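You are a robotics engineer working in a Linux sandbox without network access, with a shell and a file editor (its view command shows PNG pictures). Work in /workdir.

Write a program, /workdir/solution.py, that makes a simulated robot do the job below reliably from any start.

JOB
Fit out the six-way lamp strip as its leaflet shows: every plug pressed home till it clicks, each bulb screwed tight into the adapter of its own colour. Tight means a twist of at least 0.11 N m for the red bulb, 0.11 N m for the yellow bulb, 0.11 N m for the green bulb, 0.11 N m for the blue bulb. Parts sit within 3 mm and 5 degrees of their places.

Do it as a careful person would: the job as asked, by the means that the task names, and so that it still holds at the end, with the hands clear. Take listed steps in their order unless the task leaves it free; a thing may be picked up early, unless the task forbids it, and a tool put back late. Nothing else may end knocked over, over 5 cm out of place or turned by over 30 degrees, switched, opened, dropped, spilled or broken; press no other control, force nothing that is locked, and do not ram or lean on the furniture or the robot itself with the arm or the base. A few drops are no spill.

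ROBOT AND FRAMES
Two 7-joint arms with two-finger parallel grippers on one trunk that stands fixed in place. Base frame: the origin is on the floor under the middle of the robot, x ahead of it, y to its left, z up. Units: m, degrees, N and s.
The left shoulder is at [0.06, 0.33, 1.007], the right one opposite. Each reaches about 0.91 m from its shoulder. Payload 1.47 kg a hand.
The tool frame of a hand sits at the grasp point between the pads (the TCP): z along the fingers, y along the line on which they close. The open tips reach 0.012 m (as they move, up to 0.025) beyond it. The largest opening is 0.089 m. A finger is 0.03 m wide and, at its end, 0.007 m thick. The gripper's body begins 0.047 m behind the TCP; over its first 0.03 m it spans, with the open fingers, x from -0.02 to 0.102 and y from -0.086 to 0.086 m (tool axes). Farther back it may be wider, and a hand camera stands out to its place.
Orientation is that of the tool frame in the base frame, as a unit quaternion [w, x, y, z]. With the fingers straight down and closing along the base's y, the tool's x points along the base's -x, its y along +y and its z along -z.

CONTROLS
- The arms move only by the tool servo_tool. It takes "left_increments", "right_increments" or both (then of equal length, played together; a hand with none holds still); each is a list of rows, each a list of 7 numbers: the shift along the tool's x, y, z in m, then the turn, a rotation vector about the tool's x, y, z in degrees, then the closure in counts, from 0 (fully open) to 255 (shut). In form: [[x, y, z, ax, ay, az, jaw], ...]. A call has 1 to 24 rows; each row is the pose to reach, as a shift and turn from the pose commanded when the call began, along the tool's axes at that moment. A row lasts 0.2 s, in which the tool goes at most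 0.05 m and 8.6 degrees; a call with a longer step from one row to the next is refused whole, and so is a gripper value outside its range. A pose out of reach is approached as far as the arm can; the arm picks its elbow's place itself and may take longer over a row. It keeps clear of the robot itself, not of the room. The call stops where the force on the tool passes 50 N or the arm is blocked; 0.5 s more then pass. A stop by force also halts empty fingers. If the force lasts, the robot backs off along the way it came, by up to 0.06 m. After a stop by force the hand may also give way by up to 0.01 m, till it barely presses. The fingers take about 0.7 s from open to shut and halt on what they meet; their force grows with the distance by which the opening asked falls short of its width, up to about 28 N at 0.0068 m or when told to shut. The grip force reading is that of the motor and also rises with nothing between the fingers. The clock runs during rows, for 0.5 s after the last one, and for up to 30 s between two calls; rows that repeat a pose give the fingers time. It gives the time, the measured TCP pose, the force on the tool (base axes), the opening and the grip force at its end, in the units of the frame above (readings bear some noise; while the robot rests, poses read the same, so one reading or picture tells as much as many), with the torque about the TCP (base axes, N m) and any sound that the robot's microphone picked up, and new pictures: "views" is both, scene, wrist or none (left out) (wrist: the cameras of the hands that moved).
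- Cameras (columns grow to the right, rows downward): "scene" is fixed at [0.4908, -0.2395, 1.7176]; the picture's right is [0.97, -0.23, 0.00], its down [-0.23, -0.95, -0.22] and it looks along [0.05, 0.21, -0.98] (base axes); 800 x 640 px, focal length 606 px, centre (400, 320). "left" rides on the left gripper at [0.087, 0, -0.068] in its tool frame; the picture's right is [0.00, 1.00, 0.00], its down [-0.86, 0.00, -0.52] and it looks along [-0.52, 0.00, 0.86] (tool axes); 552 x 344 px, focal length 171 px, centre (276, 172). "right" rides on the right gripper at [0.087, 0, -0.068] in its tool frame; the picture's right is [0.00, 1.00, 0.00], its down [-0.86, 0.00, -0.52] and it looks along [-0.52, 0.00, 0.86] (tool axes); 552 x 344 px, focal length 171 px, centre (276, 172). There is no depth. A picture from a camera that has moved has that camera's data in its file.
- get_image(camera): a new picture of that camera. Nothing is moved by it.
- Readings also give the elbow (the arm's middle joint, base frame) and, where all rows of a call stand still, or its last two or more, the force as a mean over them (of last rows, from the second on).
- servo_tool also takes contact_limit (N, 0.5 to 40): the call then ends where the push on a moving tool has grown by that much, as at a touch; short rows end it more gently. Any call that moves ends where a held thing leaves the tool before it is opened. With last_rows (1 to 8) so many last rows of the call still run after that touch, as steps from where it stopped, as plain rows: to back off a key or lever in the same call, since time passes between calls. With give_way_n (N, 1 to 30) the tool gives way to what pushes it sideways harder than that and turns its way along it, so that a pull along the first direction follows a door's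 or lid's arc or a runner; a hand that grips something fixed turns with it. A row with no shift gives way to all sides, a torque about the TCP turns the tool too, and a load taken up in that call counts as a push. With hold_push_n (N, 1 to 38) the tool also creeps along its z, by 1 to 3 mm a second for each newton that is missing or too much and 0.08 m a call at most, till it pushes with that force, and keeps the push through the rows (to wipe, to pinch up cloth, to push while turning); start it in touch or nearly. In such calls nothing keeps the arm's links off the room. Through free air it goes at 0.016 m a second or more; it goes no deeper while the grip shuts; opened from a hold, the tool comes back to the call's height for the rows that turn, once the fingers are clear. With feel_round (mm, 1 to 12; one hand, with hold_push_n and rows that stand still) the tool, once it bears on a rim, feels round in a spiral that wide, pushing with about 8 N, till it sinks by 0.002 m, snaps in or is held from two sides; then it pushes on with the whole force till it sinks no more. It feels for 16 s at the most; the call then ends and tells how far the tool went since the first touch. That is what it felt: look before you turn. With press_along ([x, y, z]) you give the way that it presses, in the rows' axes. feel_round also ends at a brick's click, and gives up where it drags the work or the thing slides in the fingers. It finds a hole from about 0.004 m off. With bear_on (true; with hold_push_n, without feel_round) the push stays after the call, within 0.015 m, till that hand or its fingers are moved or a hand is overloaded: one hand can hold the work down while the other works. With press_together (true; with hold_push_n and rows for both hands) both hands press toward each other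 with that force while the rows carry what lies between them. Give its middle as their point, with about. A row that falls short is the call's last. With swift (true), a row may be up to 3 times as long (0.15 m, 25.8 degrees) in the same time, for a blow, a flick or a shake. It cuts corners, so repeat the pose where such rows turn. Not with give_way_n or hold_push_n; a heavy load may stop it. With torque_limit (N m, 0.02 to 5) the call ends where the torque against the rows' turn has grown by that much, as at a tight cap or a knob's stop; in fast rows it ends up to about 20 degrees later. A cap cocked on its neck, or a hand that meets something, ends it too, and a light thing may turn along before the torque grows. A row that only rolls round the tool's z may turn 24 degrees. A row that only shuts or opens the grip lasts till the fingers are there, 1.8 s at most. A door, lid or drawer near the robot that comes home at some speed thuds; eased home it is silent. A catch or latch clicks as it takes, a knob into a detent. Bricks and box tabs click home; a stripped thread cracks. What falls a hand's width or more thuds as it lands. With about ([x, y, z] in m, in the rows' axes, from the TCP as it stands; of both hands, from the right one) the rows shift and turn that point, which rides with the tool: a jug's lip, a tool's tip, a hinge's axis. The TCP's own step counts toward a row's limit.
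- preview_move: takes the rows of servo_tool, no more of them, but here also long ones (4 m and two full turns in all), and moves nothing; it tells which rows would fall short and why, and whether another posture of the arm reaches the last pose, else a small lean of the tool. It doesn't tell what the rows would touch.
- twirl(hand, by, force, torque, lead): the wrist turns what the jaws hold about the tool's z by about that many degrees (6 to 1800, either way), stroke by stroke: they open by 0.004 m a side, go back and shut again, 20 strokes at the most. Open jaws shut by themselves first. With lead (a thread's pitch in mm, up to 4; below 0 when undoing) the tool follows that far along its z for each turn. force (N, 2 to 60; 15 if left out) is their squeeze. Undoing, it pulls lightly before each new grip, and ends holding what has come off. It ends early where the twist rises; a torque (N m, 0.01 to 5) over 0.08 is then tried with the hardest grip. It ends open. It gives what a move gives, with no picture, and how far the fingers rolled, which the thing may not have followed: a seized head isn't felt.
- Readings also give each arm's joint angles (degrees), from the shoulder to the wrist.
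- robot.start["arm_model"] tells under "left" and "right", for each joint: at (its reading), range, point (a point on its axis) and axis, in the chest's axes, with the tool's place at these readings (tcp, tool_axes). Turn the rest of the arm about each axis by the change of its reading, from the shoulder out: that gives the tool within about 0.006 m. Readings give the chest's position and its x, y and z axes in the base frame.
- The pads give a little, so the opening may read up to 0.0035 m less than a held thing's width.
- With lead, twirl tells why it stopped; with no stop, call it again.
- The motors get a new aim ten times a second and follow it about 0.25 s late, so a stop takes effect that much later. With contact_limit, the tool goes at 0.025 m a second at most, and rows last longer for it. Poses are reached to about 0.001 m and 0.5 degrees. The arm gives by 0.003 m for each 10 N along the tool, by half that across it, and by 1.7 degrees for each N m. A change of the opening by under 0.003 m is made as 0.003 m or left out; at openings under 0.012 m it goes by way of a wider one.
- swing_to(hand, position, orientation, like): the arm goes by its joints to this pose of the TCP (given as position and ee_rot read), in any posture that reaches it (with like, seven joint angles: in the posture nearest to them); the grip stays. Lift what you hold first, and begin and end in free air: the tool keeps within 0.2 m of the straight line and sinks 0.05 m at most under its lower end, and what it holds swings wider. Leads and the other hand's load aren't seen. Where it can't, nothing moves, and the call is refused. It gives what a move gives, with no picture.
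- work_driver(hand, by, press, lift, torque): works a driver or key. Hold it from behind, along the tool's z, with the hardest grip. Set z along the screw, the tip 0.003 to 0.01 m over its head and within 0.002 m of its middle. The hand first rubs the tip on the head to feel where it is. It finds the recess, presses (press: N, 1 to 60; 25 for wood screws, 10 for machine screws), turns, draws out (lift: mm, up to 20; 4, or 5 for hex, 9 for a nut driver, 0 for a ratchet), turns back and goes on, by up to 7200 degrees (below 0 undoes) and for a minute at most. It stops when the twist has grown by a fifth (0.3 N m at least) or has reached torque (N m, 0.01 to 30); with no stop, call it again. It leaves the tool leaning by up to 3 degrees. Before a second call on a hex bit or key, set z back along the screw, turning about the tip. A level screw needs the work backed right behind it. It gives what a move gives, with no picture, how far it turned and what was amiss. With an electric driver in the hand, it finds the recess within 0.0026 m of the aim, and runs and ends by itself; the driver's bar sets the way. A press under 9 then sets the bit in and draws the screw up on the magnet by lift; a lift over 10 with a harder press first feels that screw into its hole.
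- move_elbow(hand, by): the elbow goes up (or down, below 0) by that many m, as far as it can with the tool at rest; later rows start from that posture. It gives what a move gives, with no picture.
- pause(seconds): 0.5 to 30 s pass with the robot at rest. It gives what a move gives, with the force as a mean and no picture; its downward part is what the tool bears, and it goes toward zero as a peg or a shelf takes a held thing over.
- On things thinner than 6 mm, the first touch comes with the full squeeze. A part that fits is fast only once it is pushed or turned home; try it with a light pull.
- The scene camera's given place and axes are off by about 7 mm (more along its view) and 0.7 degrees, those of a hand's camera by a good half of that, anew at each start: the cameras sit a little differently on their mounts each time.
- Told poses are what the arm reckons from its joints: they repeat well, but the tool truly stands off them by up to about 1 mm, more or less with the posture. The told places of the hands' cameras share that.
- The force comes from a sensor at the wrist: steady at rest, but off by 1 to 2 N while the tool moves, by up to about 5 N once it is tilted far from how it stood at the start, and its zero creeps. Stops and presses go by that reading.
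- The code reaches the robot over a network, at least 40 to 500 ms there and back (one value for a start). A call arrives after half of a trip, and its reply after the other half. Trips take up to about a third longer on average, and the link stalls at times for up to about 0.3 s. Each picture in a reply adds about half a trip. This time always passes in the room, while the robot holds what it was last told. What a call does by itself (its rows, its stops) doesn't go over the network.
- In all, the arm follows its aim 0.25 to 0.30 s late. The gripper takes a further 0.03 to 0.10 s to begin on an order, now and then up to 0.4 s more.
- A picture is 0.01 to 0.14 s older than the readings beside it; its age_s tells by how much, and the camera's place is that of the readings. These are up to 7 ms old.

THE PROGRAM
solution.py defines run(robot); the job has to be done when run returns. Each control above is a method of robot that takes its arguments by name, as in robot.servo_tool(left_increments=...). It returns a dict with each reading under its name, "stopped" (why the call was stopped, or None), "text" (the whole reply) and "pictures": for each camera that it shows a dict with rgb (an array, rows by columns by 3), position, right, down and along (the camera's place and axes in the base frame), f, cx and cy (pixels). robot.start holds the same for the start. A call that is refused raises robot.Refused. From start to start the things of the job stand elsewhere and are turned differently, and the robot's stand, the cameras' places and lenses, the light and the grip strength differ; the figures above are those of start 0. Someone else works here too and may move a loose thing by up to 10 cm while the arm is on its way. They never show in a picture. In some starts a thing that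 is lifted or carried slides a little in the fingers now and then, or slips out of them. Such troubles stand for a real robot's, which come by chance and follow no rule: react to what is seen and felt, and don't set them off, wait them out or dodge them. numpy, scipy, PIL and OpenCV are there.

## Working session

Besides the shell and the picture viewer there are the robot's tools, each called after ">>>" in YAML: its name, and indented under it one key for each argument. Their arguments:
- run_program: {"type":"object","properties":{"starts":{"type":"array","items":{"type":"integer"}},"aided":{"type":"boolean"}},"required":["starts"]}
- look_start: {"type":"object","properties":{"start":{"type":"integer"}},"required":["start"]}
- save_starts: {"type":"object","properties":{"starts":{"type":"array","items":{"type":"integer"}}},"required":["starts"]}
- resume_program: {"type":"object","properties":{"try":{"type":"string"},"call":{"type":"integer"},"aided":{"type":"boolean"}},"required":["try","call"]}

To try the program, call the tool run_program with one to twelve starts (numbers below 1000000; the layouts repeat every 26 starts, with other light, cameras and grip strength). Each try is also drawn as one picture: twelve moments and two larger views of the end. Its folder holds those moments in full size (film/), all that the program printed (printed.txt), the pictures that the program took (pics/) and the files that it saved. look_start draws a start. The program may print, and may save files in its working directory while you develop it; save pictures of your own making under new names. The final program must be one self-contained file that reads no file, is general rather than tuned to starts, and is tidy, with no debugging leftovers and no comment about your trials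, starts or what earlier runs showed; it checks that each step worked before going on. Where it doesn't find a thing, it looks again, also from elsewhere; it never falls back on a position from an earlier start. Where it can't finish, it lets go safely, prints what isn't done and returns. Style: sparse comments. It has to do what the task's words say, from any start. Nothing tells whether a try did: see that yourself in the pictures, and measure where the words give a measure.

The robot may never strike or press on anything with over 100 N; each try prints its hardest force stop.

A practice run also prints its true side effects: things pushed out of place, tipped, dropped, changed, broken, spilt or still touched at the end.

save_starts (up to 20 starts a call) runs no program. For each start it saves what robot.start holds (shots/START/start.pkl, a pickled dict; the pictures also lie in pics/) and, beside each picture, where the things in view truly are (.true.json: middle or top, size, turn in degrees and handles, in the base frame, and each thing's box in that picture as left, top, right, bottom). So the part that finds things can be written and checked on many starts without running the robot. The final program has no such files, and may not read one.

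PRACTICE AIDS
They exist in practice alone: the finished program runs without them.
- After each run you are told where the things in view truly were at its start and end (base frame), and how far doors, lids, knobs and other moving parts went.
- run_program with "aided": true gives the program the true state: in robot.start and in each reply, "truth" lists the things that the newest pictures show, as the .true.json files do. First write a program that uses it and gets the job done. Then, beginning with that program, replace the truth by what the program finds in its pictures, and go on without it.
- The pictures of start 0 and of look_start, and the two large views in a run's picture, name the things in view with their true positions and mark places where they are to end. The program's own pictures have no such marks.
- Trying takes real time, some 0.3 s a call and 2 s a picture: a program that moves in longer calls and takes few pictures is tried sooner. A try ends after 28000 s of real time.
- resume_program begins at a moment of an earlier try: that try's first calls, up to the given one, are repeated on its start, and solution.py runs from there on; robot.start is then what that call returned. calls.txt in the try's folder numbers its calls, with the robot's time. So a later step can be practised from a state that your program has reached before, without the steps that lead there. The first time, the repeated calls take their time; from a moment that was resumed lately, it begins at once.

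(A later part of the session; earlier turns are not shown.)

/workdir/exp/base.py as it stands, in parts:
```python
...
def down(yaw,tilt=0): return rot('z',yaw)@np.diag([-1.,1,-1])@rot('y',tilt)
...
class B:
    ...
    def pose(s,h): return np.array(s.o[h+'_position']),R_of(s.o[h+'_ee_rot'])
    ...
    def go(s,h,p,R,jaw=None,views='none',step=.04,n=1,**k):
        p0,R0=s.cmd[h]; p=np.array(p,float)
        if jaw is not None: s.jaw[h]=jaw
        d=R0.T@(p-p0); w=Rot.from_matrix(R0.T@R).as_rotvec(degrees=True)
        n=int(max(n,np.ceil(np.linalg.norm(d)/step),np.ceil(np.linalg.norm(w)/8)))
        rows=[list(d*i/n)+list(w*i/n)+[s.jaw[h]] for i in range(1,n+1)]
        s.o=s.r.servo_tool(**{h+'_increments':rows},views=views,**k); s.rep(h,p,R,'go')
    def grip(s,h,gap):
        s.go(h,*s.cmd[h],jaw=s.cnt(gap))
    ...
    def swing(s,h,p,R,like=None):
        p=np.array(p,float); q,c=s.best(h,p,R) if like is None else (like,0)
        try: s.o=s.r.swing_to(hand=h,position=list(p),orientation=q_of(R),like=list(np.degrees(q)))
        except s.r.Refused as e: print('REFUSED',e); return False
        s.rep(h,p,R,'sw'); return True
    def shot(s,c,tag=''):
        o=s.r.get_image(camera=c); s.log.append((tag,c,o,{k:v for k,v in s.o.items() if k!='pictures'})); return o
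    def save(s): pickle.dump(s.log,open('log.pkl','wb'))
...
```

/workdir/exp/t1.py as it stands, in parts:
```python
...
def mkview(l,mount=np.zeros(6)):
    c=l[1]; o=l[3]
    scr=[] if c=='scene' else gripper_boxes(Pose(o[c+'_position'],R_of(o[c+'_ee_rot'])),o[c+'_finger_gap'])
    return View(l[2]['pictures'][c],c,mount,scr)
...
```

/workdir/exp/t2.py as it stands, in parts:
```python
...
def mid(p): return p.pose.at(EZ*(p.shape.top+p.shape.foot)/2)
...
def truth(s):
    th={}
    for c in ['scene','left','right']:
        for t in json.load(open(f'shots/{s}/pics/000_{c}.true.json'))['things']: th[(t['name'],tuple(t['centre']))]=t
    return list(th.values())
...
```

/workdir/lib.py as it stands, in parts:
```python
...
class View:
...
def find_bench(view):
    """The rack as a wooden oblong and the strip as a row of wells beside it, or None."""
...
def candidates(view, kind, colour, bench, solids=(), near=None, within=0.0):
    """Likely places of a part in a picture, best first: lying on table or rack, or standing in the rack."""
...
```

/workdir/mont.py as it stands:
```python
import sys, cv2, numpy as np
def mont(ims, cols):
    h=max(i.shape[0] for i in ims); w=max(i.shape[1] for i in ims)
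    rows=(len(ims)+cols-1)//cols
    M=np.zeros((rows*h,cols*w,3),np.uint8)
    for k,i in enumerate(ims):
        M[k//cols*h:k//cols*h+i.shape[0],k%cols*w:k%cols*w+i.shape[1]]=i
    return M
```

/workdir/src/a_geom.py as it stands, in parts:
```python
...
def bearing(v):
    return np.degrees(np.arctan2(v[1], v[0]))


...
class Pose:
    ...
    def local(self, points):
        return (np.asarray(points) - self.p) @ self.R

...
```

```bash
cd /workdir && cat exp/base.py exp/t1.py exp/t2.py exp/t3.py build.py
```

```text
import numpy as np, pickle
from scipy.spatial.transform import Rotation as Rot
def R_of(q): return Rot.from_quat([q[1],q[2],q[3],q[0]]).as_matrix()
def q_of(R):
    x,y,z,w=Rot.from_matrix(R).as_quat(); return [float(w),float(x),float(y),float(z)]
def rot(ax,a): return Rot.from_euler(ax,a,degrees=True).as_matrix()
def down(yaw,tilt=0): return rot('z',yaw)@np.diag([-1.,1,-1])@rot('y',tilt)
class Kin:
    def __init__(s,start,h):
        m=start['arm_model'][h]; C=np.array(start['chest position'])
        s.at=np.radians(m['at']); s.lo,s.hi=np.radians(m['range']).T
        s.pt=np.array(m['point'])+C; s.ax=np.array(m['axis']); s.ax/=np.linalg.norm(s.ax,axis=1)[:,None]
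        s.p=np.array(m['tcp'])+C; s.R=Rot.from_matrix(np.array(m['tool_axes']).T).as_matrix()
        s.K=np.array([[[0,-z,y],[z,0,-x],[-y,x,0]] for x,y,z in s.ax]); s.K2=s.K@s.K
    def fk(s,q):
        q=np.atleast_2d(q); n=len(q); R=np.tile(np.eye(3),(n,1,1)); t=np.zeros((n,3)); P=[];A=[]
        for i in range(7):
            d=(q[:,i]-s.at[i])[:,None,None]; p=R@s.pt[i]+t; P.append(p); A.append(R@s.ax[i])
            R=R@(np.eye(3)+np.sin(d)*s.K[i]+(1-np.cos(d))*s.K2[i]); t=p-R@s.pt[i]
        return R@s.p+t,R@s.R,np.stack(P,1),np.stack(A,1)
    def ik(s,p,R,q,it=60):
        q=np.atleast_2d(q).copy()
        for _ in range(it):
            tp,tR,P,A=s.fk(q); e=np.c_[(p-tp)*4,Rot.from_matrix(R@tR.transpose(0,2,1)).as_rotvec()]
            J=np.concatenate([np.cross(A,tp[:,None]-P)*4,A],2)
            dq=(J@np.linalg.solve(J.transpose(0,2,1)@J+.003*np.eye(6),e[...,None]))[...,0]
            q=np.clip(q+dq/np.maximum(1,np.abs(dq).max(1)/.4)[:,None],s.lo+.1,s.hi-.1)
        return q,np.linalg.norm(e,axis=1)<2e-3
class B:
    def __init__(s,robot,model=None):
        s.r=robot; s.o=robot.start; s.cmd={h:s.pose(h) for h in('left','right')}; s.jaw={h:s.cnt(s.o[h+'_finger_gap']) for h in s.cmd}; s.log=[]
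        s.v=0; s.k={h:Kin(robot.start if 'arm_model' in robot.start else model,h) for h in s.cmd} if model or 'arm_model' in robot.start else None
    def cnt(s,gap): return float(np.clip(255*(1-gap/.0888),0,255))
    def pose(s,h): return np.array(s.o[h+'_position']),R_of(s.o[h+'_ee_rot'])
    def q(s,h): return np.radians(s.o[h+'_joint angles'])
    def rep(s,h,p,R,tag):
        pm,Rm=s.pose(h)
        ex=[l[:150] for l in s.o['text'].split('\n') if not l.startswith(('t:','left','right','chest'))]
        if s.v or tag=='raw': print(tag,'t',s.o['t'],(pm*1e3).round(1),'yaw',round(np.degrees(np.arctan2(-Rm[1,0],-Rm[0,0])),1),s.o[h+'_finger_gap'],s.o[h+'_force'],s.o[h+'_wrist_torque'],ex or '')
        s.cmd[h]=(pm,Rm) if s.o['stopped'] or np.linalg.norm(pm-p)>.004 else (p,R)
    def go(s,h,p,R,jaw=None,views='none',step=.04,n=1,**k):
        p0,R0=s.cmd[h]; p=np.array(p,float)
        if jaw is not None: s.jaw[h]=jaw
        d=R0.T@(p-p0); w=Rot.from_matrix(R0.T@R).as_rotvec(degrees=True)
        n=int(max(n,np.ceil(np.linalg.norm(d)/step),np.ceil(np.linalg.norm(w)/8)))
        rows=[list(d*i/n)+list(w*i/n)+[s.jaw[h]] for i in range(1,n+1)]
        s.o=s.r.servo_tool(**{h+'_increments':rows},views=views,**k); s.rep(h,p,R,'go')
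    def grip(s,h,gap):
        s.go(h,*s.cmd[h],jaw=s.cnt(gap))
    def best(s,h,p,R):
        k=s.k[h]; sg=1 if h=='right' else -1; az=np.arctan2(p[1]-k.pt[0,1],p[0]-k.pt[0,0])
        rg=np.random.default_rng(0); q=np.array([sg*az,.2,0,1.3,0,1.2,0])+rg.uniform(-1,1,(80,7))*[.6,.4,.6,.4,2.6,.6,2.8]
        q,ok=k.ik(p,R,q)
        c=np.abs(q[:,2])*1.5+np.abs(q[:,0]-sg*az)*.5+3*(q[:,5]<.3)+.1*np.abs(q-s.q(h)).sum(1)+3*np.maximum(0,np.abs(q[:,[4,6]])-2.6).sum(1)+99*~ok
        return q[c.argmin()],c.min()
    def swing(s,h,p,R,like=None):
        p=np.array(p,float); q,c=s.best(h,p,R) if like is None else (like,0)
        try: s.o=s.r.swing_to(hand=h,position=list(p),orientation=q_of(R),like=list(np.degrees(q)))
        except s.r.Refused as e: print('REFUSED',e); return False
        s.rep(h,p,R,'sw'); return True
    def shot(s,c,tag=''):
        o=s.r.get_image(camera=c); s.log.append((tag,c,o,{k:v for k,v in s.o.items() if k!='pictures'})); return o
    def save(s): pickle.dump(s.log,open('log.pkl','wb'))
    def raw(s,h,rows,**k):
        s.o=s.r.servo_tool(**{h+'_increments':[list(r)+[s.jaw[h]] for r in rows]},views='none',**k); s.rep(h,np.zeros(3),np.eye(3),'raw')
import sys,pickle,time; sys.path.insert(0,'/workdir')
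from lib import *
np.set_printoptions(precision=2,suppress=True,linewidth=200)
def R_of(q): return Rotation.from_quat([q[1],q[2],q[3],q[0]]).as_matrix()
def show(b): 
    rel=b.rack.inverse()@b.strip; return f'rack {b.rack.p*1e3} {bearing(b.rack.R[:,0]):.2f} strip {rel.p*1e3} {bearing(rel.R[:,0]):.2f}'
def mkview(l,mount=np.zeros(6)):
    c=l[1]; o=l[3]
    scr=[] if c=='scene' else gripper_boxes(Pose(o[c+'_position'],R_of(o[c+'_ee_rot'])),o[c+'_finger_gap'])
    return View(l[2]['pictures'][c],c,mount,scr)
if __name__=='__main__':
  for s in range(32):
    d=pickle.load(open(f'shots/{s}/start.pkl','rb')); t=time.time()
    v=View(d['pictures']['scene'],'scene'); b=find_bench(v)
    print(s,b and show(b),b and (abs(bench_edges(v,b,[],1.5)[2])<.7).sum(),round(time.time()-t,1))
  L=pickle.load(open('runs/005_start0/log.pkl','rb')); L0=pickle.load(open('runs/004_start0/log.pkl','rb'))
  sv=mkview(L0[0]); b=find_bench(sv); print(show(b))
  for LL in (L,L0,L+L0):
    V=[mkview(l) for l in LL if l[1]=='right']
    t=time.time(); b2,m,n,st=fit_bench(V+[sv],b,{'scene':np.zeros(6),'right':np.zeros(6)},reaches=(14,10,7,5,3,2,1.5,1.5)); print(show(b2),n,time.time()-t,b2.rack.at(SLOTS[4])); print((st[8:].reshape(-1,6)*1e3)[:2 if len(V)>10 else 20])
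  pickle.dump((b2,m),open('tmp/b0.pkl','wb'))
from t1 import *
import json
from mont import mont
KIT=[('night light','lilac')]+[(k,c) for k in('adapter','bulb') for c in('red','yellow','green','blue')]
def mid(p): return p.pose.at(EZ*(p.shape.top+p.shape.foot)/2)
def draw(view,parts,zoom=1,solids=()):
    im=cv2.resize(np.clip(view.rgb,0,255).astype(np.uint8)[...,::-1],None,fx=zoom,fy=zoom,interpolation=cv2.INTER_CUBIC)
    for p in parts:
        pts,g,off,f,pa=part_edges(view,p,solids,1.5)
        for q,ok in zip((view.project(pts)+.5)*zoom-.5,f&(abs(off)<1)): cv2.circle(im,tuple(np.rint(q).astype(int)),1,(255,255,0) if ok else (255,0,255),-1)
        if p.shape.pins:
            for s in(-1,1):
                for hh in(0.3,.6,1):
                    q=(view.project(p.pose.at([s*PIN_SPREAD,0,-hh*PIN_LENGTH]))+.5)*zoom-.5; cv2.circle(im,tuple(np.rint(q).astype(int)),1,(0,0,255),-1)
    return im
def crop(view,p,zoom=3,half=.06,solids=(),out=300):
    im=draw(view,[p],zoom,solids); c=(view.project(mid(p))+.5)*zoom; r=half*view.f/view.pose.local(mid(p))[2]*zoom
    return cv2.resize(cutout(im,(c-r).astype(int),(2*r,2*r)),(out,out),interpolation=cv2.INTER_AREA)
def truth(s):
    th={}
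    for c in ['scene','left','right']:
        for t in json.load(open(f'shots/{s}/pics/000_{c}.true.json'))['things']: th[(t['name'],tuple(t['centre']))]=t
    return list(th.values())
if __name__=='__main__':
  for s in range(32):
    d=pickle.load(open(f'shots/{s}/start.pkl','rb')); v=View(d['pictures']['scene'],'scene'); b=find_bench(v)
    if not b: continue
    t=time.time(); T=truth(s); out=[]; 
    for k,c in KIT:
        cs=candidates(v,k,c,b); tt=[x for x in T if x['name']==('dome night light' if c=='lilac' else f'{c} bulb'+' adapter'*(k=='adapter'))]
        ok=lambda p,x: np.linalg.norm((mid(p)-x['centre'])[:2])<.03 and p.upright==(x['tilt']<20)
        bad=max([p.score for p in cs if not any(ok(p,x) for x in tt)]+[0])
        for x in tt:
            g=[p for p in cs if ok(p,x)]
            alt=max([p.score for p in g if angle_between(p.pose.z,g[0].pose.z)>30]+[0])
            out.append('%02d/%02d/%02d'%(g[0].score*100 if g else 0,alt*100,bad*100))
    print(s,*out,round(time.time()-t,1))
from t2 import *
L=pickle.load(open('runs/005_start0/log.pkl','rb')); L0=pickle.load(open('runs/004_start0/log.pkl','rb'))
sv=mkview(L0[0]); b=find_bench(sv)
V=[mkview(l) for l in L if l[1]=='right']
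b,m,n,st=fit_bench(V+[sv],b,{'scene':np.zeros(6),'right':np.zeros(6)},reaches=(14,10,7,5,3,2,1.5,1.5))
parts=[]
for k,c in KIT:
    cs=candidates(sv,k,c,b); parts.append(cs[0])
    if c=='lilac': parts.append([p for p in cs if np.linalg.norm(p.centre-cs[0].centre)>.04][0])
ims=[]; RES={}
for i,p in enumerate(parts):
    oth=[q for q in parts if q is not p]+b.fixtures()
    vs=[v for v in V if unit(v.pose.p-p.centre)[2]>.7]
    f=fit_part(vs,p,[.02,.02,.01,.3,.3,.5],oth,reaches=(5,4,3,2,2,1.5)); 
    s=''
    if p.shape.pins and not p.upright:
        f.pose,cl=pin_turn(vs,f,oth); s='roll %.1f clear %.2f'%(np.degrees(np.arcsin(f.pose.R[2,0])),cl)+str([round(np.degrees(np.arcsin(pin_turn([v],f,oth)[0].R[2,0]))) for v in vs])
    parts[i]=f; print(f.name,mid(f)*1e3,'tilt %.1f'%angle_between(f.pose.z,EZ),round(f.score,2),s)
    for v in vs:
        pts,g,off,ok,pa=part_edges(v,f,oth,2.5); loc=f.pose.local(pts); gl=unit(g)@f.pose.R
        RES.setdefault(p.kind,[]).append(np.c_[loc[:,2]*1e3,np.hypot(*loc[:,:2].T)*1e3,off/np.linalg.norm(g,axis=1)*1e3,gl[:,2]][ok])
    v=min(vs,key=lambda v:np.linalg.norm(v.pose.p-f.centre)+(not v.sees(f.centre[None],margin=25)[0])); ims.append(crop(v,f,4,solids=oth,out=380))
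cv2.imwrite('tmp/a.png',mont(ims,5))
for k,r in RES.items():
    r=np.vstack(r); print(k)
    for name,sel in(('side',abs(r[:,3])<.7),('up',r[:,3]>.7),('down',r[:,3]<-.7)):
        q=r[sel]; key=np.c_[np.rint(q[:,0]/4)*4,np.rint(q[:,1]/4)*4]
        print('  ',name,' '.join('%d,%d:%.1f'%(*u,np.median(q[(key==u).all(1),2])) for u in np.unique(key,axis=0) if (key==u).all(1).sum()>12))
import glob,sys
parts=sorted(glob.glob('/workdir/src/[a-y]_*.py'))
txt='\n\n'.join(open(p).read().rstrip()+'\n' for p in parts)
open('/workdir/lib.py','w').write(txt)
extra=''.join('\n\n'+open(p).read() for p in sys.argv[1:])
open('/workdir/solution.py','w').write(txt+extra)
```

View /workdir/start0/pics/000_scene.png

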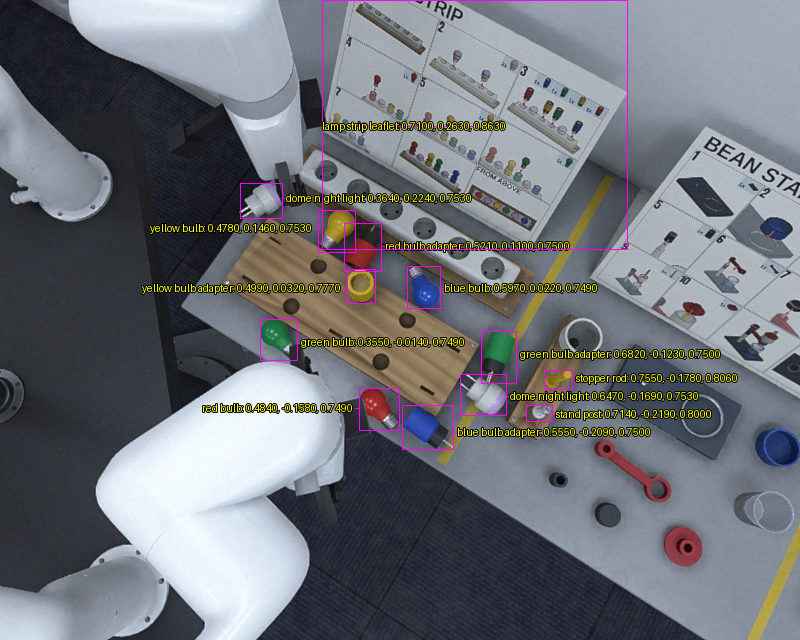

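```bash
cd /workdir && cat exp/e4.py exp/e3.py; cat runs/007_start0/calls.txt | tail -30; ls runs/007_start0 runs/006_start0; python3 -c "
import json
for t in json.load(open('shots/0/pics/000_scene.true.json'))['things']: print({k:v for k,v in t.items() if k not in('box',)})
"
```

```text
def run(robot):
    import os,time; print('arm_model' in robot.start,os.getcwd(),os.path.exists('/workdir/shots'))
    b=B(robot); h='right'; b.jaw[h]=255
    S=np.array([.5750,.1526,0]); Z=np.array([0,0,1.])
    def trial(name,dx,dy,a,rows,**k):
        p=S+[dx*1e-3,dy*1e-3,0]; print('---',name,dx,dy,a,end=' '); t=time.time()
        b.go(h,p+.8335*Z,down(a)); print((b.pose(h)[0]*1e3).round(1),b.o['t'])
        b.raw(h,rows,**k)
        pm,Rm=b.pose(h); b.go(h,[pm[0],pm[1],.837],Rm)
    still=[[0]*6]*10
    trial('give',1.5,0,7,still,hold_push_n=7,give_way_n=1)
    trial('feel',2.5,0,0,still[:2],hold_push_n=7,feel_round=4)
    trial('feel',0,2,7,still[:2],hold_push_n=7,feel_round=4)
    trial('feel',1,1,14,still[:2],hold_push_n=7,feel_round=4)
    sweep=[[0,0,0,0,0,2.*i] for i in range(24)]
    trial('sweep',0,0,25,sweep,hold_push_n=5,torque_limit=.06)
    trial('sweep',1.5,0,25,sweep,hold_push_n=5,torque_limit=.06)
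    trial('sweep',0,1.5,25,sweep,hold_push_n=5,torque_limit=.06)
    trial('sweepgive',0,1.5,25,sweep,hold_push_n=5,torque_limit=.06,give_way_n=2)
    b.go(h,S+.8335*Z,down(0)); print('push'); 
    for f in (10,16,22,28): b.raw(h,still[:6],hold_push_n=f)
def run(robot):
    b=B(robot); h='right'
    b.swing('left',[.14,.62,1.1],down(75))
    A=np.array([.4995,.031,0]); S=np.array([.5755,.152,0]); Z=np.array([0,0,1.])
    b.swing(h,A+.87*Z,down(-45)); b.grip(h,.06); b.shot(h,'hover')
    b.go(h,A+.807*Z,down(-45),contact_limit=8); b.go(h,*b.cmd[h],jaw=255); b.shot(h,'held')
    b.go(h,A+.88*Z,down(-45)); b.shot(h,'held')
    b.swing(h,S+.85*Z,down(0)); b.shot(h,'held')
    b.go(h,S+.838*Z,down(0)); b.shot(h,'held')
    for dx,dy,a in [(0,0,40),(0,0,0),(0,0,7),(0,0,14),(1.5,0,0),(-1.5,0,0),(0,1.5,0),(0,-1.5,0),(3,0,0),(0,3,0)]:
        p=S+[dx*1e-3,dy*1e-3,0]; print('---',dx,dy,a)
        b.go(h,p+.837*Z,down(a))
        b.go(h,p+.815*Z,down(a),step=.001,contact_limit=3); print('   z',b.o[h+'_position'])
        pm,Rm=b.pose(h); b.go(h,[pm[0],pm[1],.837],Rm)
    b.save()
12 19.1 s servo_tool
13 20.2 s servo_tool
14 23.2 s servo_tool
15 24.4 s servo_tool
16 25.7 s servo_tool
17 29.9 s servo_tool
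18 31.2 s servo_tool
19 32.5 s servo_tool
20 44.1 s servo_tool
21 45.5 s servo_tool
22 46.8 s servo_tool
23 64.4 s servo_tool
24 65.5 s servo_tool
25 66.9 s servo_tool
26 70.7 s servo_tool
27 71.9 s servo_tool
28 73.7 s servo_tool
29 77.6 s servo_tool
30 78.8 s servo_tool
31 80.8 s servo_tool
32 88.6 s servo_tool
33 89.7 s servo_tool
34 92.0 s servo_tool
35 97.1 s servo_tool
36 98.3 s servo_tool
37 99.4 s servo_tool
38 101.7 s servo_tool
39 103.8 s servo_tool
40 106.0 s servo_tool
41 108.2 s servo_tool
runs/006_start0:
calls.txt
film
film.png
log.pkl
pics
printed.txt
solution.py

runs/007_start0:
calls.txt
film
film.png
printed.txt
solution.py
{'name': 'dome night light', 'centre': [0.647, -0.169, 0.753], 'size': [0.047, 0.047, 0.073], 'yaw': 40.0, 'tilt': 90, 'foot_top_z': [0.72, 0.786]}
{'name': 'dome night light', 'centre': [0.364, 0.224, 0.753], 'size': [0.047, 0.047, 0.073], 'yaw': -158.0, 'tilt': 90, 'foot_top_z': [0.73, 0.777]}
{'name': 'red bulb adapter', 'centre': [0.521, 0.11, 0.75], 'size': [0.041, 0.041, 0.081], 'yaw': 142.0, 'tilt': 90, 'foot_top_z': [0.726, 0.775]}
{'name': 'yellow bulb adapter', 'centre': [0.499, 0.032, 0.777], 'size': [0.041, 0.041, 0.081], 'yaw': -45.0, 'tilt': 0, 'foot_top_z': [0.736, 0.817]}
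{'name': 'green bulb adapter', 'centre': [0.682, -0.123, 0.75], 'size': [0.041, 0.041, 0.081], 'yaw': -34.0, 'tilt': 90, 'foot_top_z': [0.729, 0.772]}
{'name': 'blue bulb adapter', 'centre': [0.555, -0.209, 0.75], 'size': [0.041, 0.041, 0.081], 'yaw': -49.0, 'tilt': 90, 'foot_top_z': [0.73, 0.771]}
{'name': 'red bulb', 'centre': [0.484, -0.158, 0.749], 'size': [0.045, 0.045, 0.076], 'yaw': -105.0, 'tilt': 78, 'foot_top_z': [0.715, 0.782]}
{'name': 'yellow bulb', 'centre': [0.478, 0.146, 0.753], 'size': [0.045, 0.045, 0.076], 'yaw': -142.0, 'tilt': 77, 'foot_top_z': [0.722, 0.783]}
{'name': 'green bulb', 'centre': [0.355, -0.014, 0.749], 'size': [0.045, 0.045, 0.076], 'yaw': -14.0, 'tilt': 78, 'foot_top_z': [0.715, 0.782]}
{'name': 'blue bulb', 'centre': [0.597, 0.022, 0.749], 'size': [0.045, 0.045, 0.076], 'yaw': 145.0, 'tilt': 78, 'foot_top_z': [0.715, 0.782]}
{'name': 'lamp strip leaflet', 'centre': [0.71, 0.263, 0.863], 'size': [0.42, 0.193, 0.265], 'yaw': -45.0, 'tilt': 0, 'foot_top_z': [0.73, 0.995]}
{'name': 'stand post', 'centre': [0.714, -0.219, 0.8], 'size': [0.02, 0.02, 0.132], 'yaw': -45.0, 'tilt': 0, 'foot_top_z': [0.734, 0.866]}
{'name': 'stopper rod', 'centre': [0.755, -0.178, 0.806], 'size': [0.023, 0.023, 0.105], 'yaw': -45.0, 'tilt': 0, 'foot_top_z': [0.754, 0.859]}
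```

```bash
cd /workdir && cat > exp/t5.py <<'EOF'
from t2 import *
L=pickle.load(open('runs/006_start0/log.pkl','rb'))
ims=[cv2.resize(l[2]['pictures']['right']['rgb'][...,::-1],None,fx=1.5,fy=1.5,interpolation=cv2.INTER_CUBIC) for l in (L[0],L[1],L[3],L[4])]
cv2.imwrite('tmp/a.png',mont(ims,2))
L0=pickle.load(open('runs/004_start0/log.pkl','rb'))
sv=mkview(L0[0]); b=find_bench(sv)
for c in ('red','green','yellow','blue'):
    p=candidates(sv,'bulb',c,b)[0]; print(c,p.centre*1e3,mid(p)*1e3,p.pose.z,bearing(p.pose.z))
for s in range(26):
    d=pickle.load(open(f'shots/{s}/start.pkl','rb')); b=find_bench(View(d['pictures']['scene'],'scene'))
    if b: print(s,[(t['name'][:12],*np.rint(b.rack.local(t['centre'])[:2]*1e3).astype(int).tolist(),t['foot_top_z'][1]) for t in truth(s) if not any(w in t['name'] for w in('bulb','night'))])
EOF
PYTHONPATH=exp:. python3 exp/t5.py
```

```text
Traceback (most recent call last):
  File "/workdir/exp/t5.py", line 1, in <module>
    from t2 import *
  File "/workdir/exp/t2.py", line 1, in <module>
    from t1 import *
  File "/workdir/exp/t1.py", line 2, in <module>
    from lib import *
  File "/workdir/lib.py", line 2, in <module>
    import cv2
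ModuleNotFoundError: No module named 'cv2'
```

View /workdir/tmp/a.png

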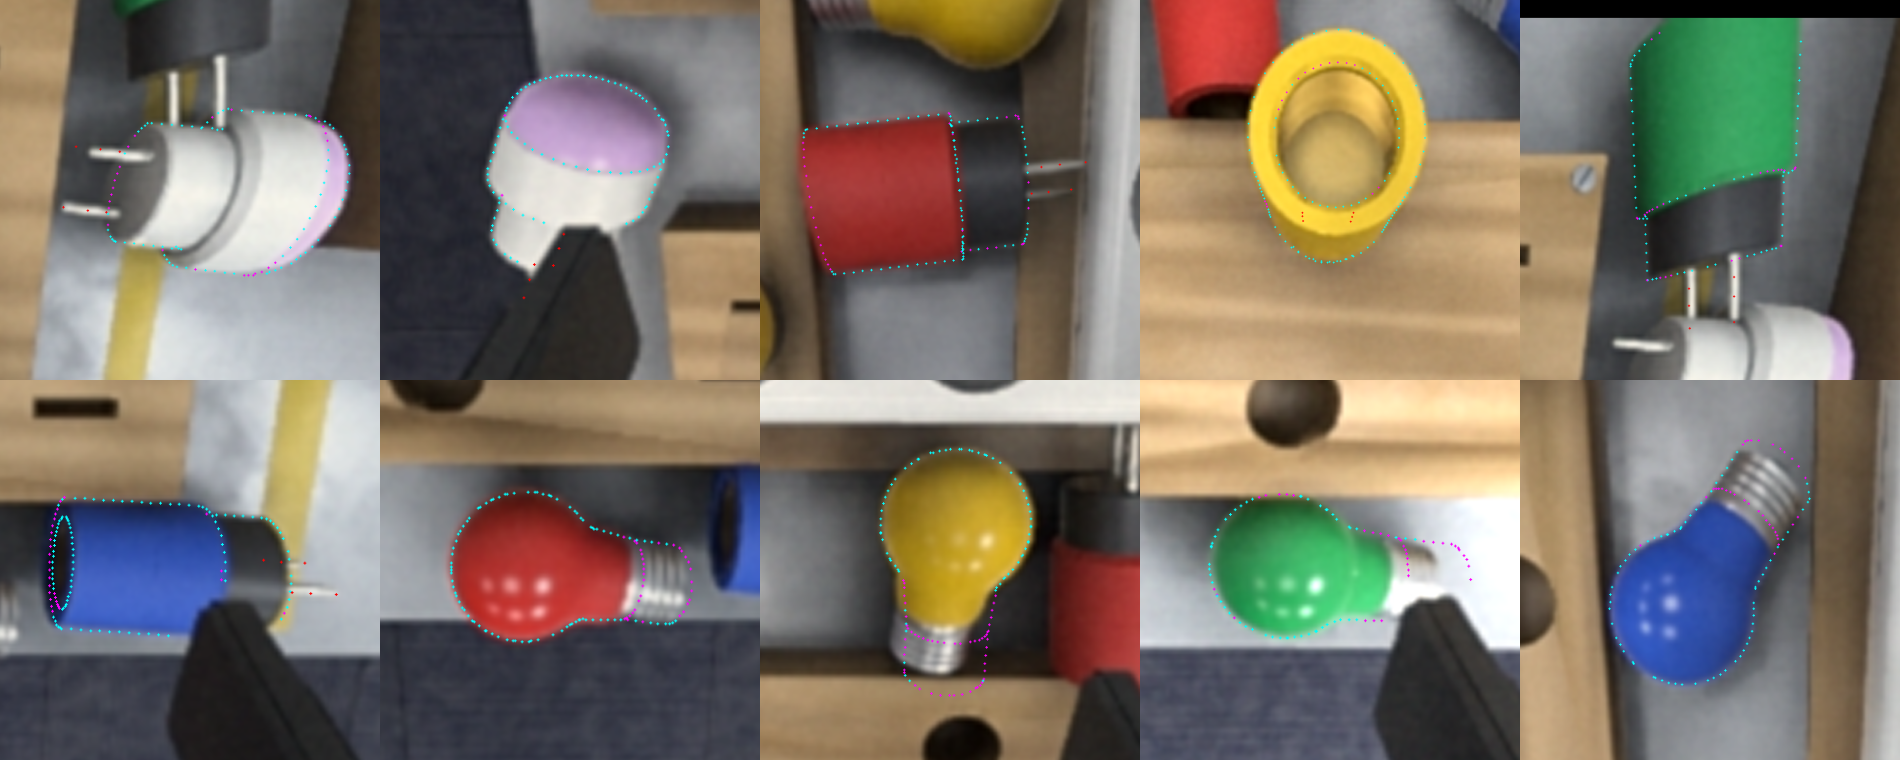

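```bash
cd /workdir && python3 exp/t5.py
```

```text
red [ 466.71 -143.88  760.72] [ 474.35 -157.04  757.73] [-0.49  0.85  0.19] 120.12822172248251
green [339.49  -2.02 759.6 ] [347.62 -15.21 759.09] [-0.52  0.85  0.03] 121.63330466860191
yellow [484.21 155.68 759.8 ] [472.98 145.02 759.1 ] [0.72 0.69 0.04] 43.54034892468974
blue [592.74   2.55 759.89] [590.55  17.19 755.31] [ 0.14 -0.94  0.3 ] -81.49138597218874
0 [('lamp strip l', -14, 360, 0.995), ('stand post', 332, 24, 0.866), ('stopper rod', 332, 82, 0.859)]
1 [('spacer sleev', 415, -50, 0.76), ('stand post', 329, 14, 0.866), ('clamp knob', 505, -54, 0.751), ('stopper rod', 328, 72, 0.859), ('swing arm', 507, 26, 0.752), ('hopper cover', 625, -33, 0.754)]
2 [('lamp strip l', 12, 321, 0.995), ('stand post', 316, -2, 0.866), ('stopper rod', 316, 56, 0.859)]
3 [('stand post', 344, 31, 0.866), ('stopper rod', 343, 89, 0.859), ('lamp strip l', 63, 361, 0.995), ('spacer sleev', 429, -34, 0.76)]
4 [('stand post', 348, -1, 0.866), ('stopper rod', 347, 57, 0.859)]
5 [('stand post', 321, 12, 0.866), ('stopper rod', 321, 70, 0.859), ('lamp strip l', 51, 325, 0.995)]
6 [('stand post', 342, 10, 0.866), ('stopper rod', 342, 68, 0.859), ('spacer sleev', 426, -56, 0.76), ('lamp strip l', 35, 329, 0.995)]
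7 [('lamp strip l', -3, 332, 0.995)]
8 [('lamp strip l', 60, 361, 0.995)]
9 [('stopper rod', 350, 70, 0.859), ('stand post', 350, 12, 0.866), ('bean hopper', 350, 142, 0.821), ('spacer sleev', 435, -53, 0.76), ('clamp knob', 525, -58, 0.751), ('swing arm', 528, 22, 0.752)]
10 [('stand post', 311, 22, 0.866), ('stopper rod', 312, 80, 0.859), ('spacer sleev', 396, -43, 0.76), ('bean hopper', 311, 152, 0.821), ('clamp knob', 486, -49, 0.751)]
11 [('stand post', 330, 17, 0.866), ('stopper rod', 330, 75, 0.859), ('spacer sleev', 414, -49, 0.76), ('bean hopper', 330, 146, 0.821), ('clamp knob', 503, -55, 0.751), ('lamp strip l', -3, 342, 0.995)]
12 []
13 [('stand post', 343, 12, 0.866), ('stopper rod', 343, 70, 0.859), ('spacer sleev', 427, -54, 0.76), ('bean hopper', 343, 142, 0.821)]
15 [('stand post', 314, 8, 0.866), ('stopper rod', 314, 66, 0.859), ('bean hopper', 314, 138, 0.821), ('spacer sleev', 398, -57, 0.76), ('clamp knob', 488, -63, 0.751), ('swing arm', 492, 17, 0.752)]
17 [('lamp strip l', -22, 345, 0.995), ('stand post', 323, 2, 0.866)]
18 [('lamp strip l', 17, 336, 0.995)]
19 [('stand post', 337, 5, 0.866), ('stopper rod', 337, 63, 0.859), ('lamp strip l', -11, 353, 0.995), ('bean hopper', 338, 135, 0.821)]
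20 [('lamp strip l', 26, 329, 0.995)]
21 [('stand post', 329, 10, 0.866), ('stopper rod', 329, 67, 0.859)]
22 [('stand post', 330, 7, 0.866), ('stopper rod', 330, 65, 0.859), ('spacer sleev', 414, -58, 0.76), ('bean hopper', 330, 137, 0.821), ('clamp knob', 504, -64, 0.751)]
23 [('stopper rod', 319, 78, 0.859), ('stand post', 319, 20, 0.866), ('bean hopper', 318, 150, 0.821), ('lamp strip l', 62, 346, 0.995), ('spacer sleev', 404, -45, 0.76)]
24 [('lamp strip l', 35, 339, 0.995), ('stand post', 329, 13, 0.866), ('stopper rod', 330, 71, 0.859), ('bean hopper', 330, 143, 0.821), ('spacer sleev', 414, -52, 0.76)]
```

View /workdir/tmp/a.png

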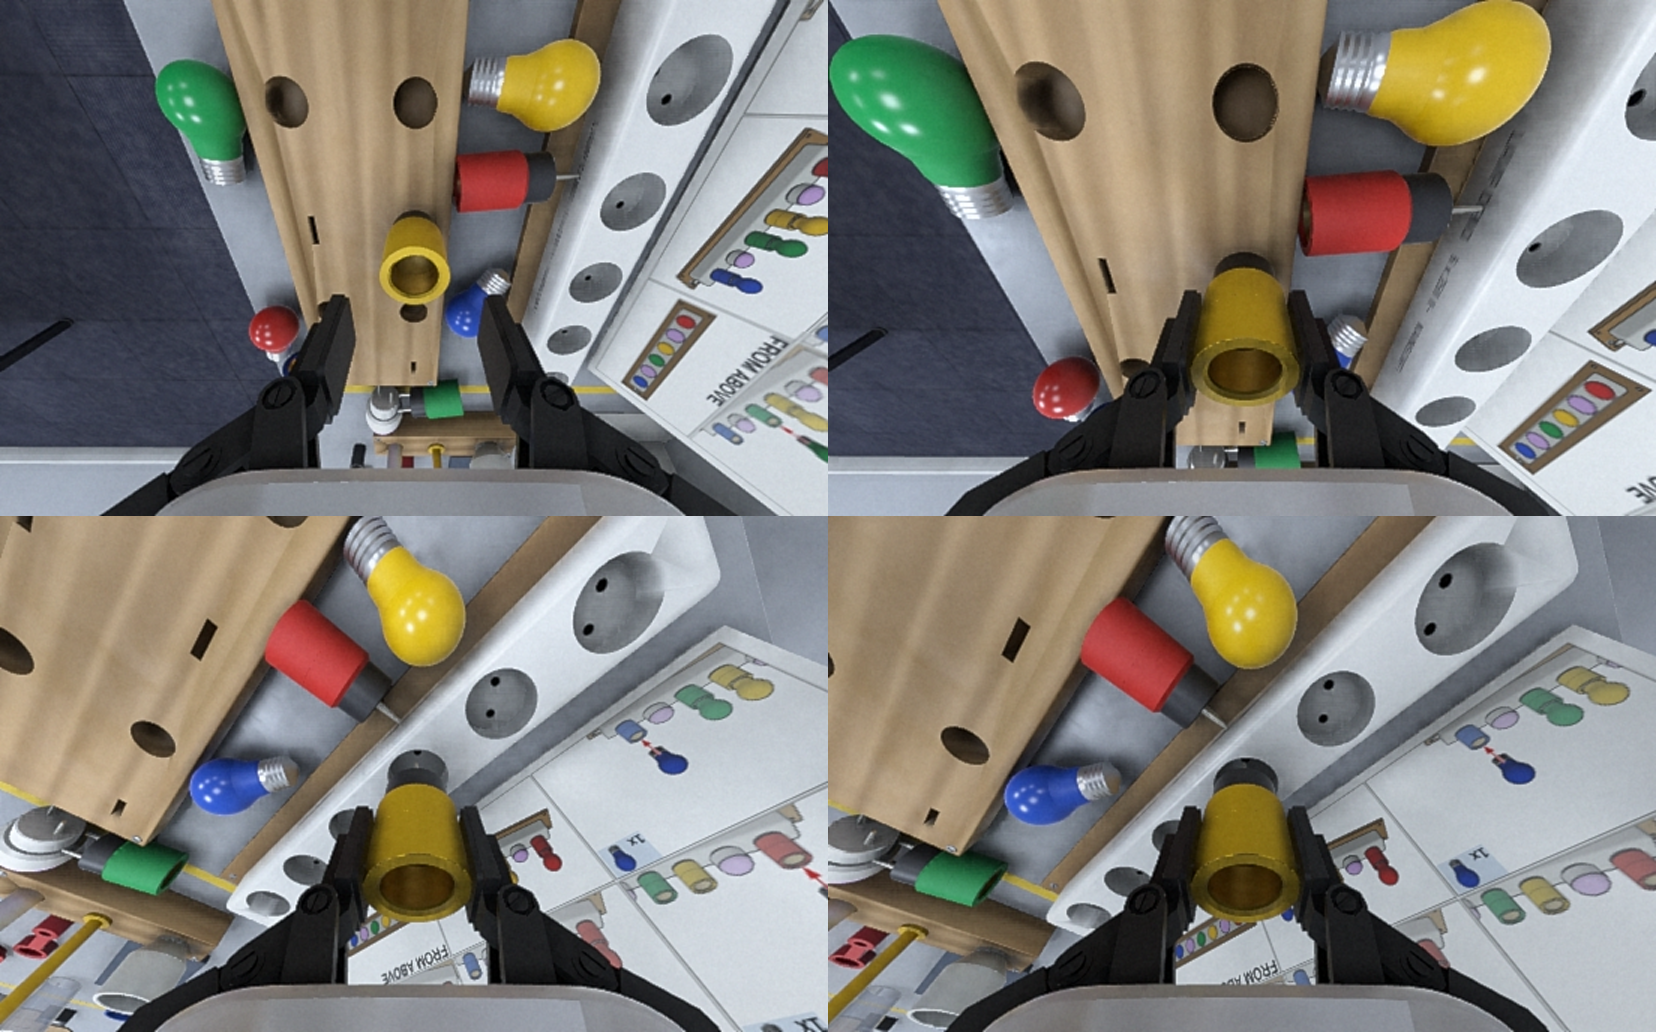

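```bash
cd /workdir && cat > exp/e5.py <<'EOF'
def run(robot):
    b=B(robot); h='right'; Z=np.array([0,0,1.]); b.v=1
    print(robot.start['arm_model'][h]['range'])
    p,R=b.cmd[h]; b.grip(h,.05); b.go(h,p+.08*Z,R)
    c=np.array([.4764,-.1449,.7525]); ah=np.array([np.cos(2.094),np.sin(2.094),0]); a=ah*np.cos(.21)+Z*np.sin(.21)
    R=down(-60,-10); T=c-.012*R[:,2]
    b.swing(h,T-.07*R[:,2],R); b.grip(h,.058); b.shot(h,'hover')
    b.go(h,T,R,contact_limit=6); b.shot(h,'pre'); b.go(h,*b.cmd[h],jaw=255); b.shot(h,'held')
    b.go(h,T+.1*Z,R); b.shot(h,'held')
    S=np.array([.5750,.1526,.8255])
    R2=down(45+180,-68); print(R2[:,2],R2@R.T@a)
    T2=S+.0535*Z-.012*R2[:,2]
    b.swing(h,T2+.04*Z,R2); b.shot(h,'over'); b.go(h,T2+.004*Z,R2); b.shot(h,'over')
    b.go(h,T2-.02*Z,R2,step=.001,contact_limit=3); b.shot(h,'in')
    b.grip(h,.055); b.shot(h,'open'); p,_=b.pose(h); b.go(h,p-.05*R2[:,2],R2); b.shot(h,'back'); b.go(h,p-.05*R2[:,2]+.07*Z,R2)
    b.swing(h,S+.11*Z,down(-45)); b.shot(h,'top')
    b.save()
EOF
cat exp/base.py exp/e5.py > solution.py
```

```text
(no output)
```

>>> resume_program:
  try: "007_start0"
  call: 41

```text
start 0: the program crashed; ended at 132 s after 16 calls; force stops 0; side effects: ls red is still touched; picture: runs/008_start0/film.png
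truly, at the start (base frame, m): dome night light middle [0.647, -0.169, 0.753], turned 40.0 degrees; dome night light middle [0.364, 0.224, 0.753], turned -158.0 degrees; red bulb adapter middle [0.521, 0.11, 0.75], turned 142.0 degrees; yellow bulb adapter middle [0.499, 0.032, 0.777], turned -45.0 degrees; green bulb adapter middle [0.682, -0.123, 0.75], turned -34.0 degrees; blue bulb adapter middle [0.555, -0.209, 0.75], turned -49.0 degrees; red bulb middle [0.484, -0.158, 0.749], turned -105.0 degrees; yellow bulb middle [0.478, 0.146, 0.753], turned -142.0 degrees; green bulb middle [0.355, -0.014, 0.749], turned -14.0 degrees; blue bulb middle [0.597, 0.022, 0.749], turned 145.0 degrees; lamp strip leaflet middle [0.71, 0.263, 0.863], turned -45.0 degrees; stand post middle [0.714, -0.219, 0.8], turned -45.0 degrees; stopper rod middle [0.755, -0.178, 0.806], turned -45.0 degrees
truly, at the end (base frame, m): dome night light middle [0.647, -0.169, 0.753], turned 40.0 degrees; dome night light middle [0.364, 0.224, 0.753], turned -158.0 degrees; green bulb adapter middle [0.682, -0.123, 0.75], turned -34.0 degrees; blue bulb adapter middle [0.555, -0.209, 0.75], turned -49.0 degrees; red bulb middle [0.521, -0.032, 0.857], turned 79.0 degrees; yellow bulb middle [0.478, 0.146, 0.753], turned -142.0 degrees; green bulb middle [0.355, -0.014, 0.749], turned -14.0 degrees; blue bulb middle [0.597, 0.022, 0.749], turned 145.0 degrees; stopper rod middle [0.755, -0.178, 0.806], turned -45.0 degrees; stand post middle [0.714, -0.219, 0.8], turned -45.0 degrees; lamp strip leaflet middle [0.71, 0.263, 0.863], turned -45.0 degrees; bean hopper middle [0.806, -0.127, 0.778], turned -45.0 degrees; spacer sleeve middle [0.728, -0.325, 0.745], turned -45.0 degrees
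[[-175.0, 175.0], [-116.0, 118.0], [-175.0, 175.0], [-3.0, 181.0], [-175.0, 175.0], [-95.0, 178.0], [-175.0, 175.0]]
go t 110.4 [577.1 153.1 814.6] yaw 0.2 0.0497 [-0.3, -0.3, 0.1] [0.05, -0.04, 0.0] 
go t 112.5 [575.7 152.7 870.6] yaw -0.0 0.0497 [-0.2, -0.2, -0.3] [0.03, -0.03, 0.0] 
sw t 116.2 [ 469.3 -132.   832.8] yaw -60.0 0.0497 [0.3, -0.6, 0.2] [0.11, 0.05, 0.0] 
go t 117.6 [ 469.4 -132.1  832.9] yaw -60.0 0.0575 [0.4, -0.7, 0.2] [0.12, 0.06, 0.0] 
go t 122.0 [ 475.1 -140.4  777.5] yaw -60.0 0.0575 [-0.8, -1.5, 1.5] [0.18, -0.04, 0.03] ["stopped in row 2 (right hand): the force on the tool changed by as much as was asked; the commanded pose now lies on the row's line, as far along as t"]
go t 124.5 [ 475.8 -139.7  780.2] yaw -60.0 0.0424 [0.3, -0.4, 5.3] [0.04, -0.01, 0.0] 
go t 126.8 [ 474.8 -144.3  864. ] yaw -60.0 0.0424 [0.2, -0.4, -0.3] [0.06, 0.03, 0.0] 
[-0.65561799 -0.65561799 -0.37460659] [ 0.49175587  0.49120939 -0.71895027]
REFUSED it found no way there; nothing moved
go t 131.0 [526.4   2.  873.7] yaw -88.2 0.0424 [0.9, -1.3, 1.1] [0.28, 0.07, -0.12] 
Traceback (most recent call last):
  File "solution.py", line 79, in run
    b.go(h,T2-.02*Z,R2,step=.001,contact_limit=3); b.shot(h,'in')
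    ~~~~^^^^^^^^^^^^^^^^^^^^^^^^^^^^^^^^^^^^^^^^^
  File "solution.py", line 47, in go
    s.o=s.r.servo_tool(**{h+'_increments':rows},views=views,**k); s.rep(h,p,R,'go')
        ~~~~~~~~~~~~~~^^^^^^^^^^^^^^^^^^^^^^^^^^^^^^^^^^^^^^^^^^
Refused: the rows must be a list of 1 to 24 entries
```

```bash
cd /workdir && sed -i "s/R=down(-60,-10); T=c-.012\*R\[:,2\]/R=Rot.from_rotvec(a*np.radians(25)).as_matrix()@down(-60,-10); print(R[:,2]); T=c-.015*R[:,2]/; s/R2=down(45+180,-68)/R2=down(45,-68)/; s/T2=S+.0535\*Z-.012/T2=S+.0535*Z-.015/; s/b.grip(h,.058)/b.grip(h,.054)/" exp/e5.py && python3 -c "
exec(open('exp/base.py').read())
Z=np.array([0,0,1.]);ah=np.array([np.cos(2.094),np.sin(2.094),0]); a=ah*np.cos(.21)+Z*np.sin(.21)
print((Rot.from_rotvec(a*np.radians(25)).as_matrix()@down(-60,-10))[:,2])"
```

```text
[-0.24348634 -0.36180845 -0.89989391]
```

```bash
cd /workdir && sed -i "s/np.radians(25)/np.radians(-25)/" exp/e5.py && cat exp/base.py exp/e5.py > solution.py
```

```text
(no output)
```

>>> resume_program:
  try: "007_start0"
  call: 41

```text
start 0: the program crashed; ended at 134 s after 16 calls; force stops 0; side effects: ls red is still touched; picture: runs/009_start0/film.png
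truly, at the start (base frame, m): dome night light middle [0.647, -0.169, 0.753], turned 40.0 degrees; dome night light middle [0.364, 0.224, 0.753], turned -158.0 degrees; red bulb adapter middle [0.521, 0.11, 0.75], turned 142.0 degrees; yellow bulb adapter middle [0.499, 0.032, 0.777], turned -45.0 degrees; green bulb adapter middle [0.682, -0.123, 0.75], turned -34.0 degrees; blue bulb adapter middle [0.555, -0.209, 0.75], turned -49.0 degrees; red bulb middle [0.484, -0.158, 0.749], turned -105.0 degrees; yellow bulb middle [0.478, 0.146, 0.753], turned -142.0 degrees; green bulb middle [0.355, -0.014, 0.749], turned -14.0 degrees; blue bulb middle [0.597, 0.022, 0.749], turned 145.0 degrees; lamp strip leaflet middle [0.71, 0.263, 0.863], turned -45.0 degrees; stand post middle [0.714, -0.219, 0.8], turned -45.0 degrees; stopper rod middle [0.755, -0.178, 0.806], turned -45.0 degrees
truly, at the end (base frame, m): dome night light middle [0.647, -0.169, 0.753], turned 40.0 degrees; dome night light middle [0.364, 0.224, 0.753], turned -158.0 degrees; red bulb adapter middle [0.521, 0.11, 0.75], turned 142.0 degrees; yellow bulb adapter middle [0.577, 0.154, 0.785], turned 0.0 degrees; green bulb adapter middle [0.682, -0.123, 0.75], turned -34.0 degrees; blue bulb adapter middle [0.555, -0.209, 0.75], turned -49.0 degrees; red bulb middle [0.581, 0.162, 0.896], turned -154.0 degrees; green bulb middle [0.355, -0.014, 0.749], turned -14.0 degrees; blue bulb middle [0.597, 0.022, 0.749], turned 145.0 degrees; lamp strip leaflet middle [0.71, 0.263, 0.863], turned -45.0 degrees; bean hopper middle [0.806, -0.127, 0.778], turned -45.0 degrees; stopper rod middle [0.755, -0.178, 0.806], turned -45.0 degrees; stand post middle [0.714, -0.219, 0.8], turned -45.0 degrees
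[[-175.0, 175.0], [-116.0, 118.0], [-175.0, 175.0], [-3.0, 181.0], [-175.0, 175.0], [-95.0, 178.0], [-175.0, 175.0]]
go t 110.4 [577.1 153.1 814.6] yaw 0.2 0.0497 [-0.3, -0.3, 0.1] [0.05, -0.04, 0.0] 
go t 112.5 [575.7 152.7 870.6] yaw -0.0 0.0497 [-0.2, -0.2, -0.3] [0.03, -0.03, 0.0] 
[ 0.43521578  0.02966899 -0.89983719]
sw t 115.9 [ 439.3 -147.7  827.9] yaw -69.0 0.0497 [0.1, -0.5, -1.2] [0.09, -0.05, 0.05] 
go t 118.0 [ 439.3 -147.4  828.7] yaw -69.0 0.0537 [0.4, -0.6, -1.1] [0.08, -0.01, 0.05] 
go t 122.4 [ 470.2 -145.7  766.3] yaw -69.1 0.0537 [0.1, -0.6, -0.9] [0.09, -0.04, 0.04] 
go t 125.0 [ 470.4 -145.2  766.4] yaw -69.0 0.0435 [0.3, -0.8, -0.6] [0.1, -0.01, 0.05] 
go t 127.4 [ 470.1 -145.8  866.5] yaw -69.4 0.0435 [0.7, -0.5, -1.0] [0.07, 0.04, 0.04] 
[ 0.65561799  0.65561799 -0.37460659] [-0.49175587 -0.49120939 -0.71895027]
REFUSED it found no way there; nothing moved
go t 132.8 [564.3 144.1 889.5] yaw 45.7 0.0435 [-0.1, 0.9, -2.5] [0.19, -0.23, -0.07] 
Traceback (most recent call last):
  File "solution.py", line 79, in run
    b.go(h,T2-.02*Z,R2,step=.001,contact_limit=3); b.shot(h,'in')
    ~~~~^^^^^^^^^^^^^^^^^^^^^^^^^^^^^^^^^^^^^^^^^
  File "solution.py", line 47, in go
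    s.o=s.r.servo_tool(**{h+'_increments':rows},views=views,**k); s.rep(h,p,R,'go')
        ~~~~~~~~~~~~~~^^^^^^^^^^^^^^^^^^^^^^^^^^^^^^^^^^^^^^^^^^
Refused: the rows must be a list of 1 to 24 entries
```

```bash
cd /workdir && sed -i "s/R2=down(45,-68)/R2=down(225,68)/; s/step=.001,contact/step=.0012,contact/" exp/e5.py && cat exp/base.py exp/e5.py > solution.py
```

```text
(no output)
```

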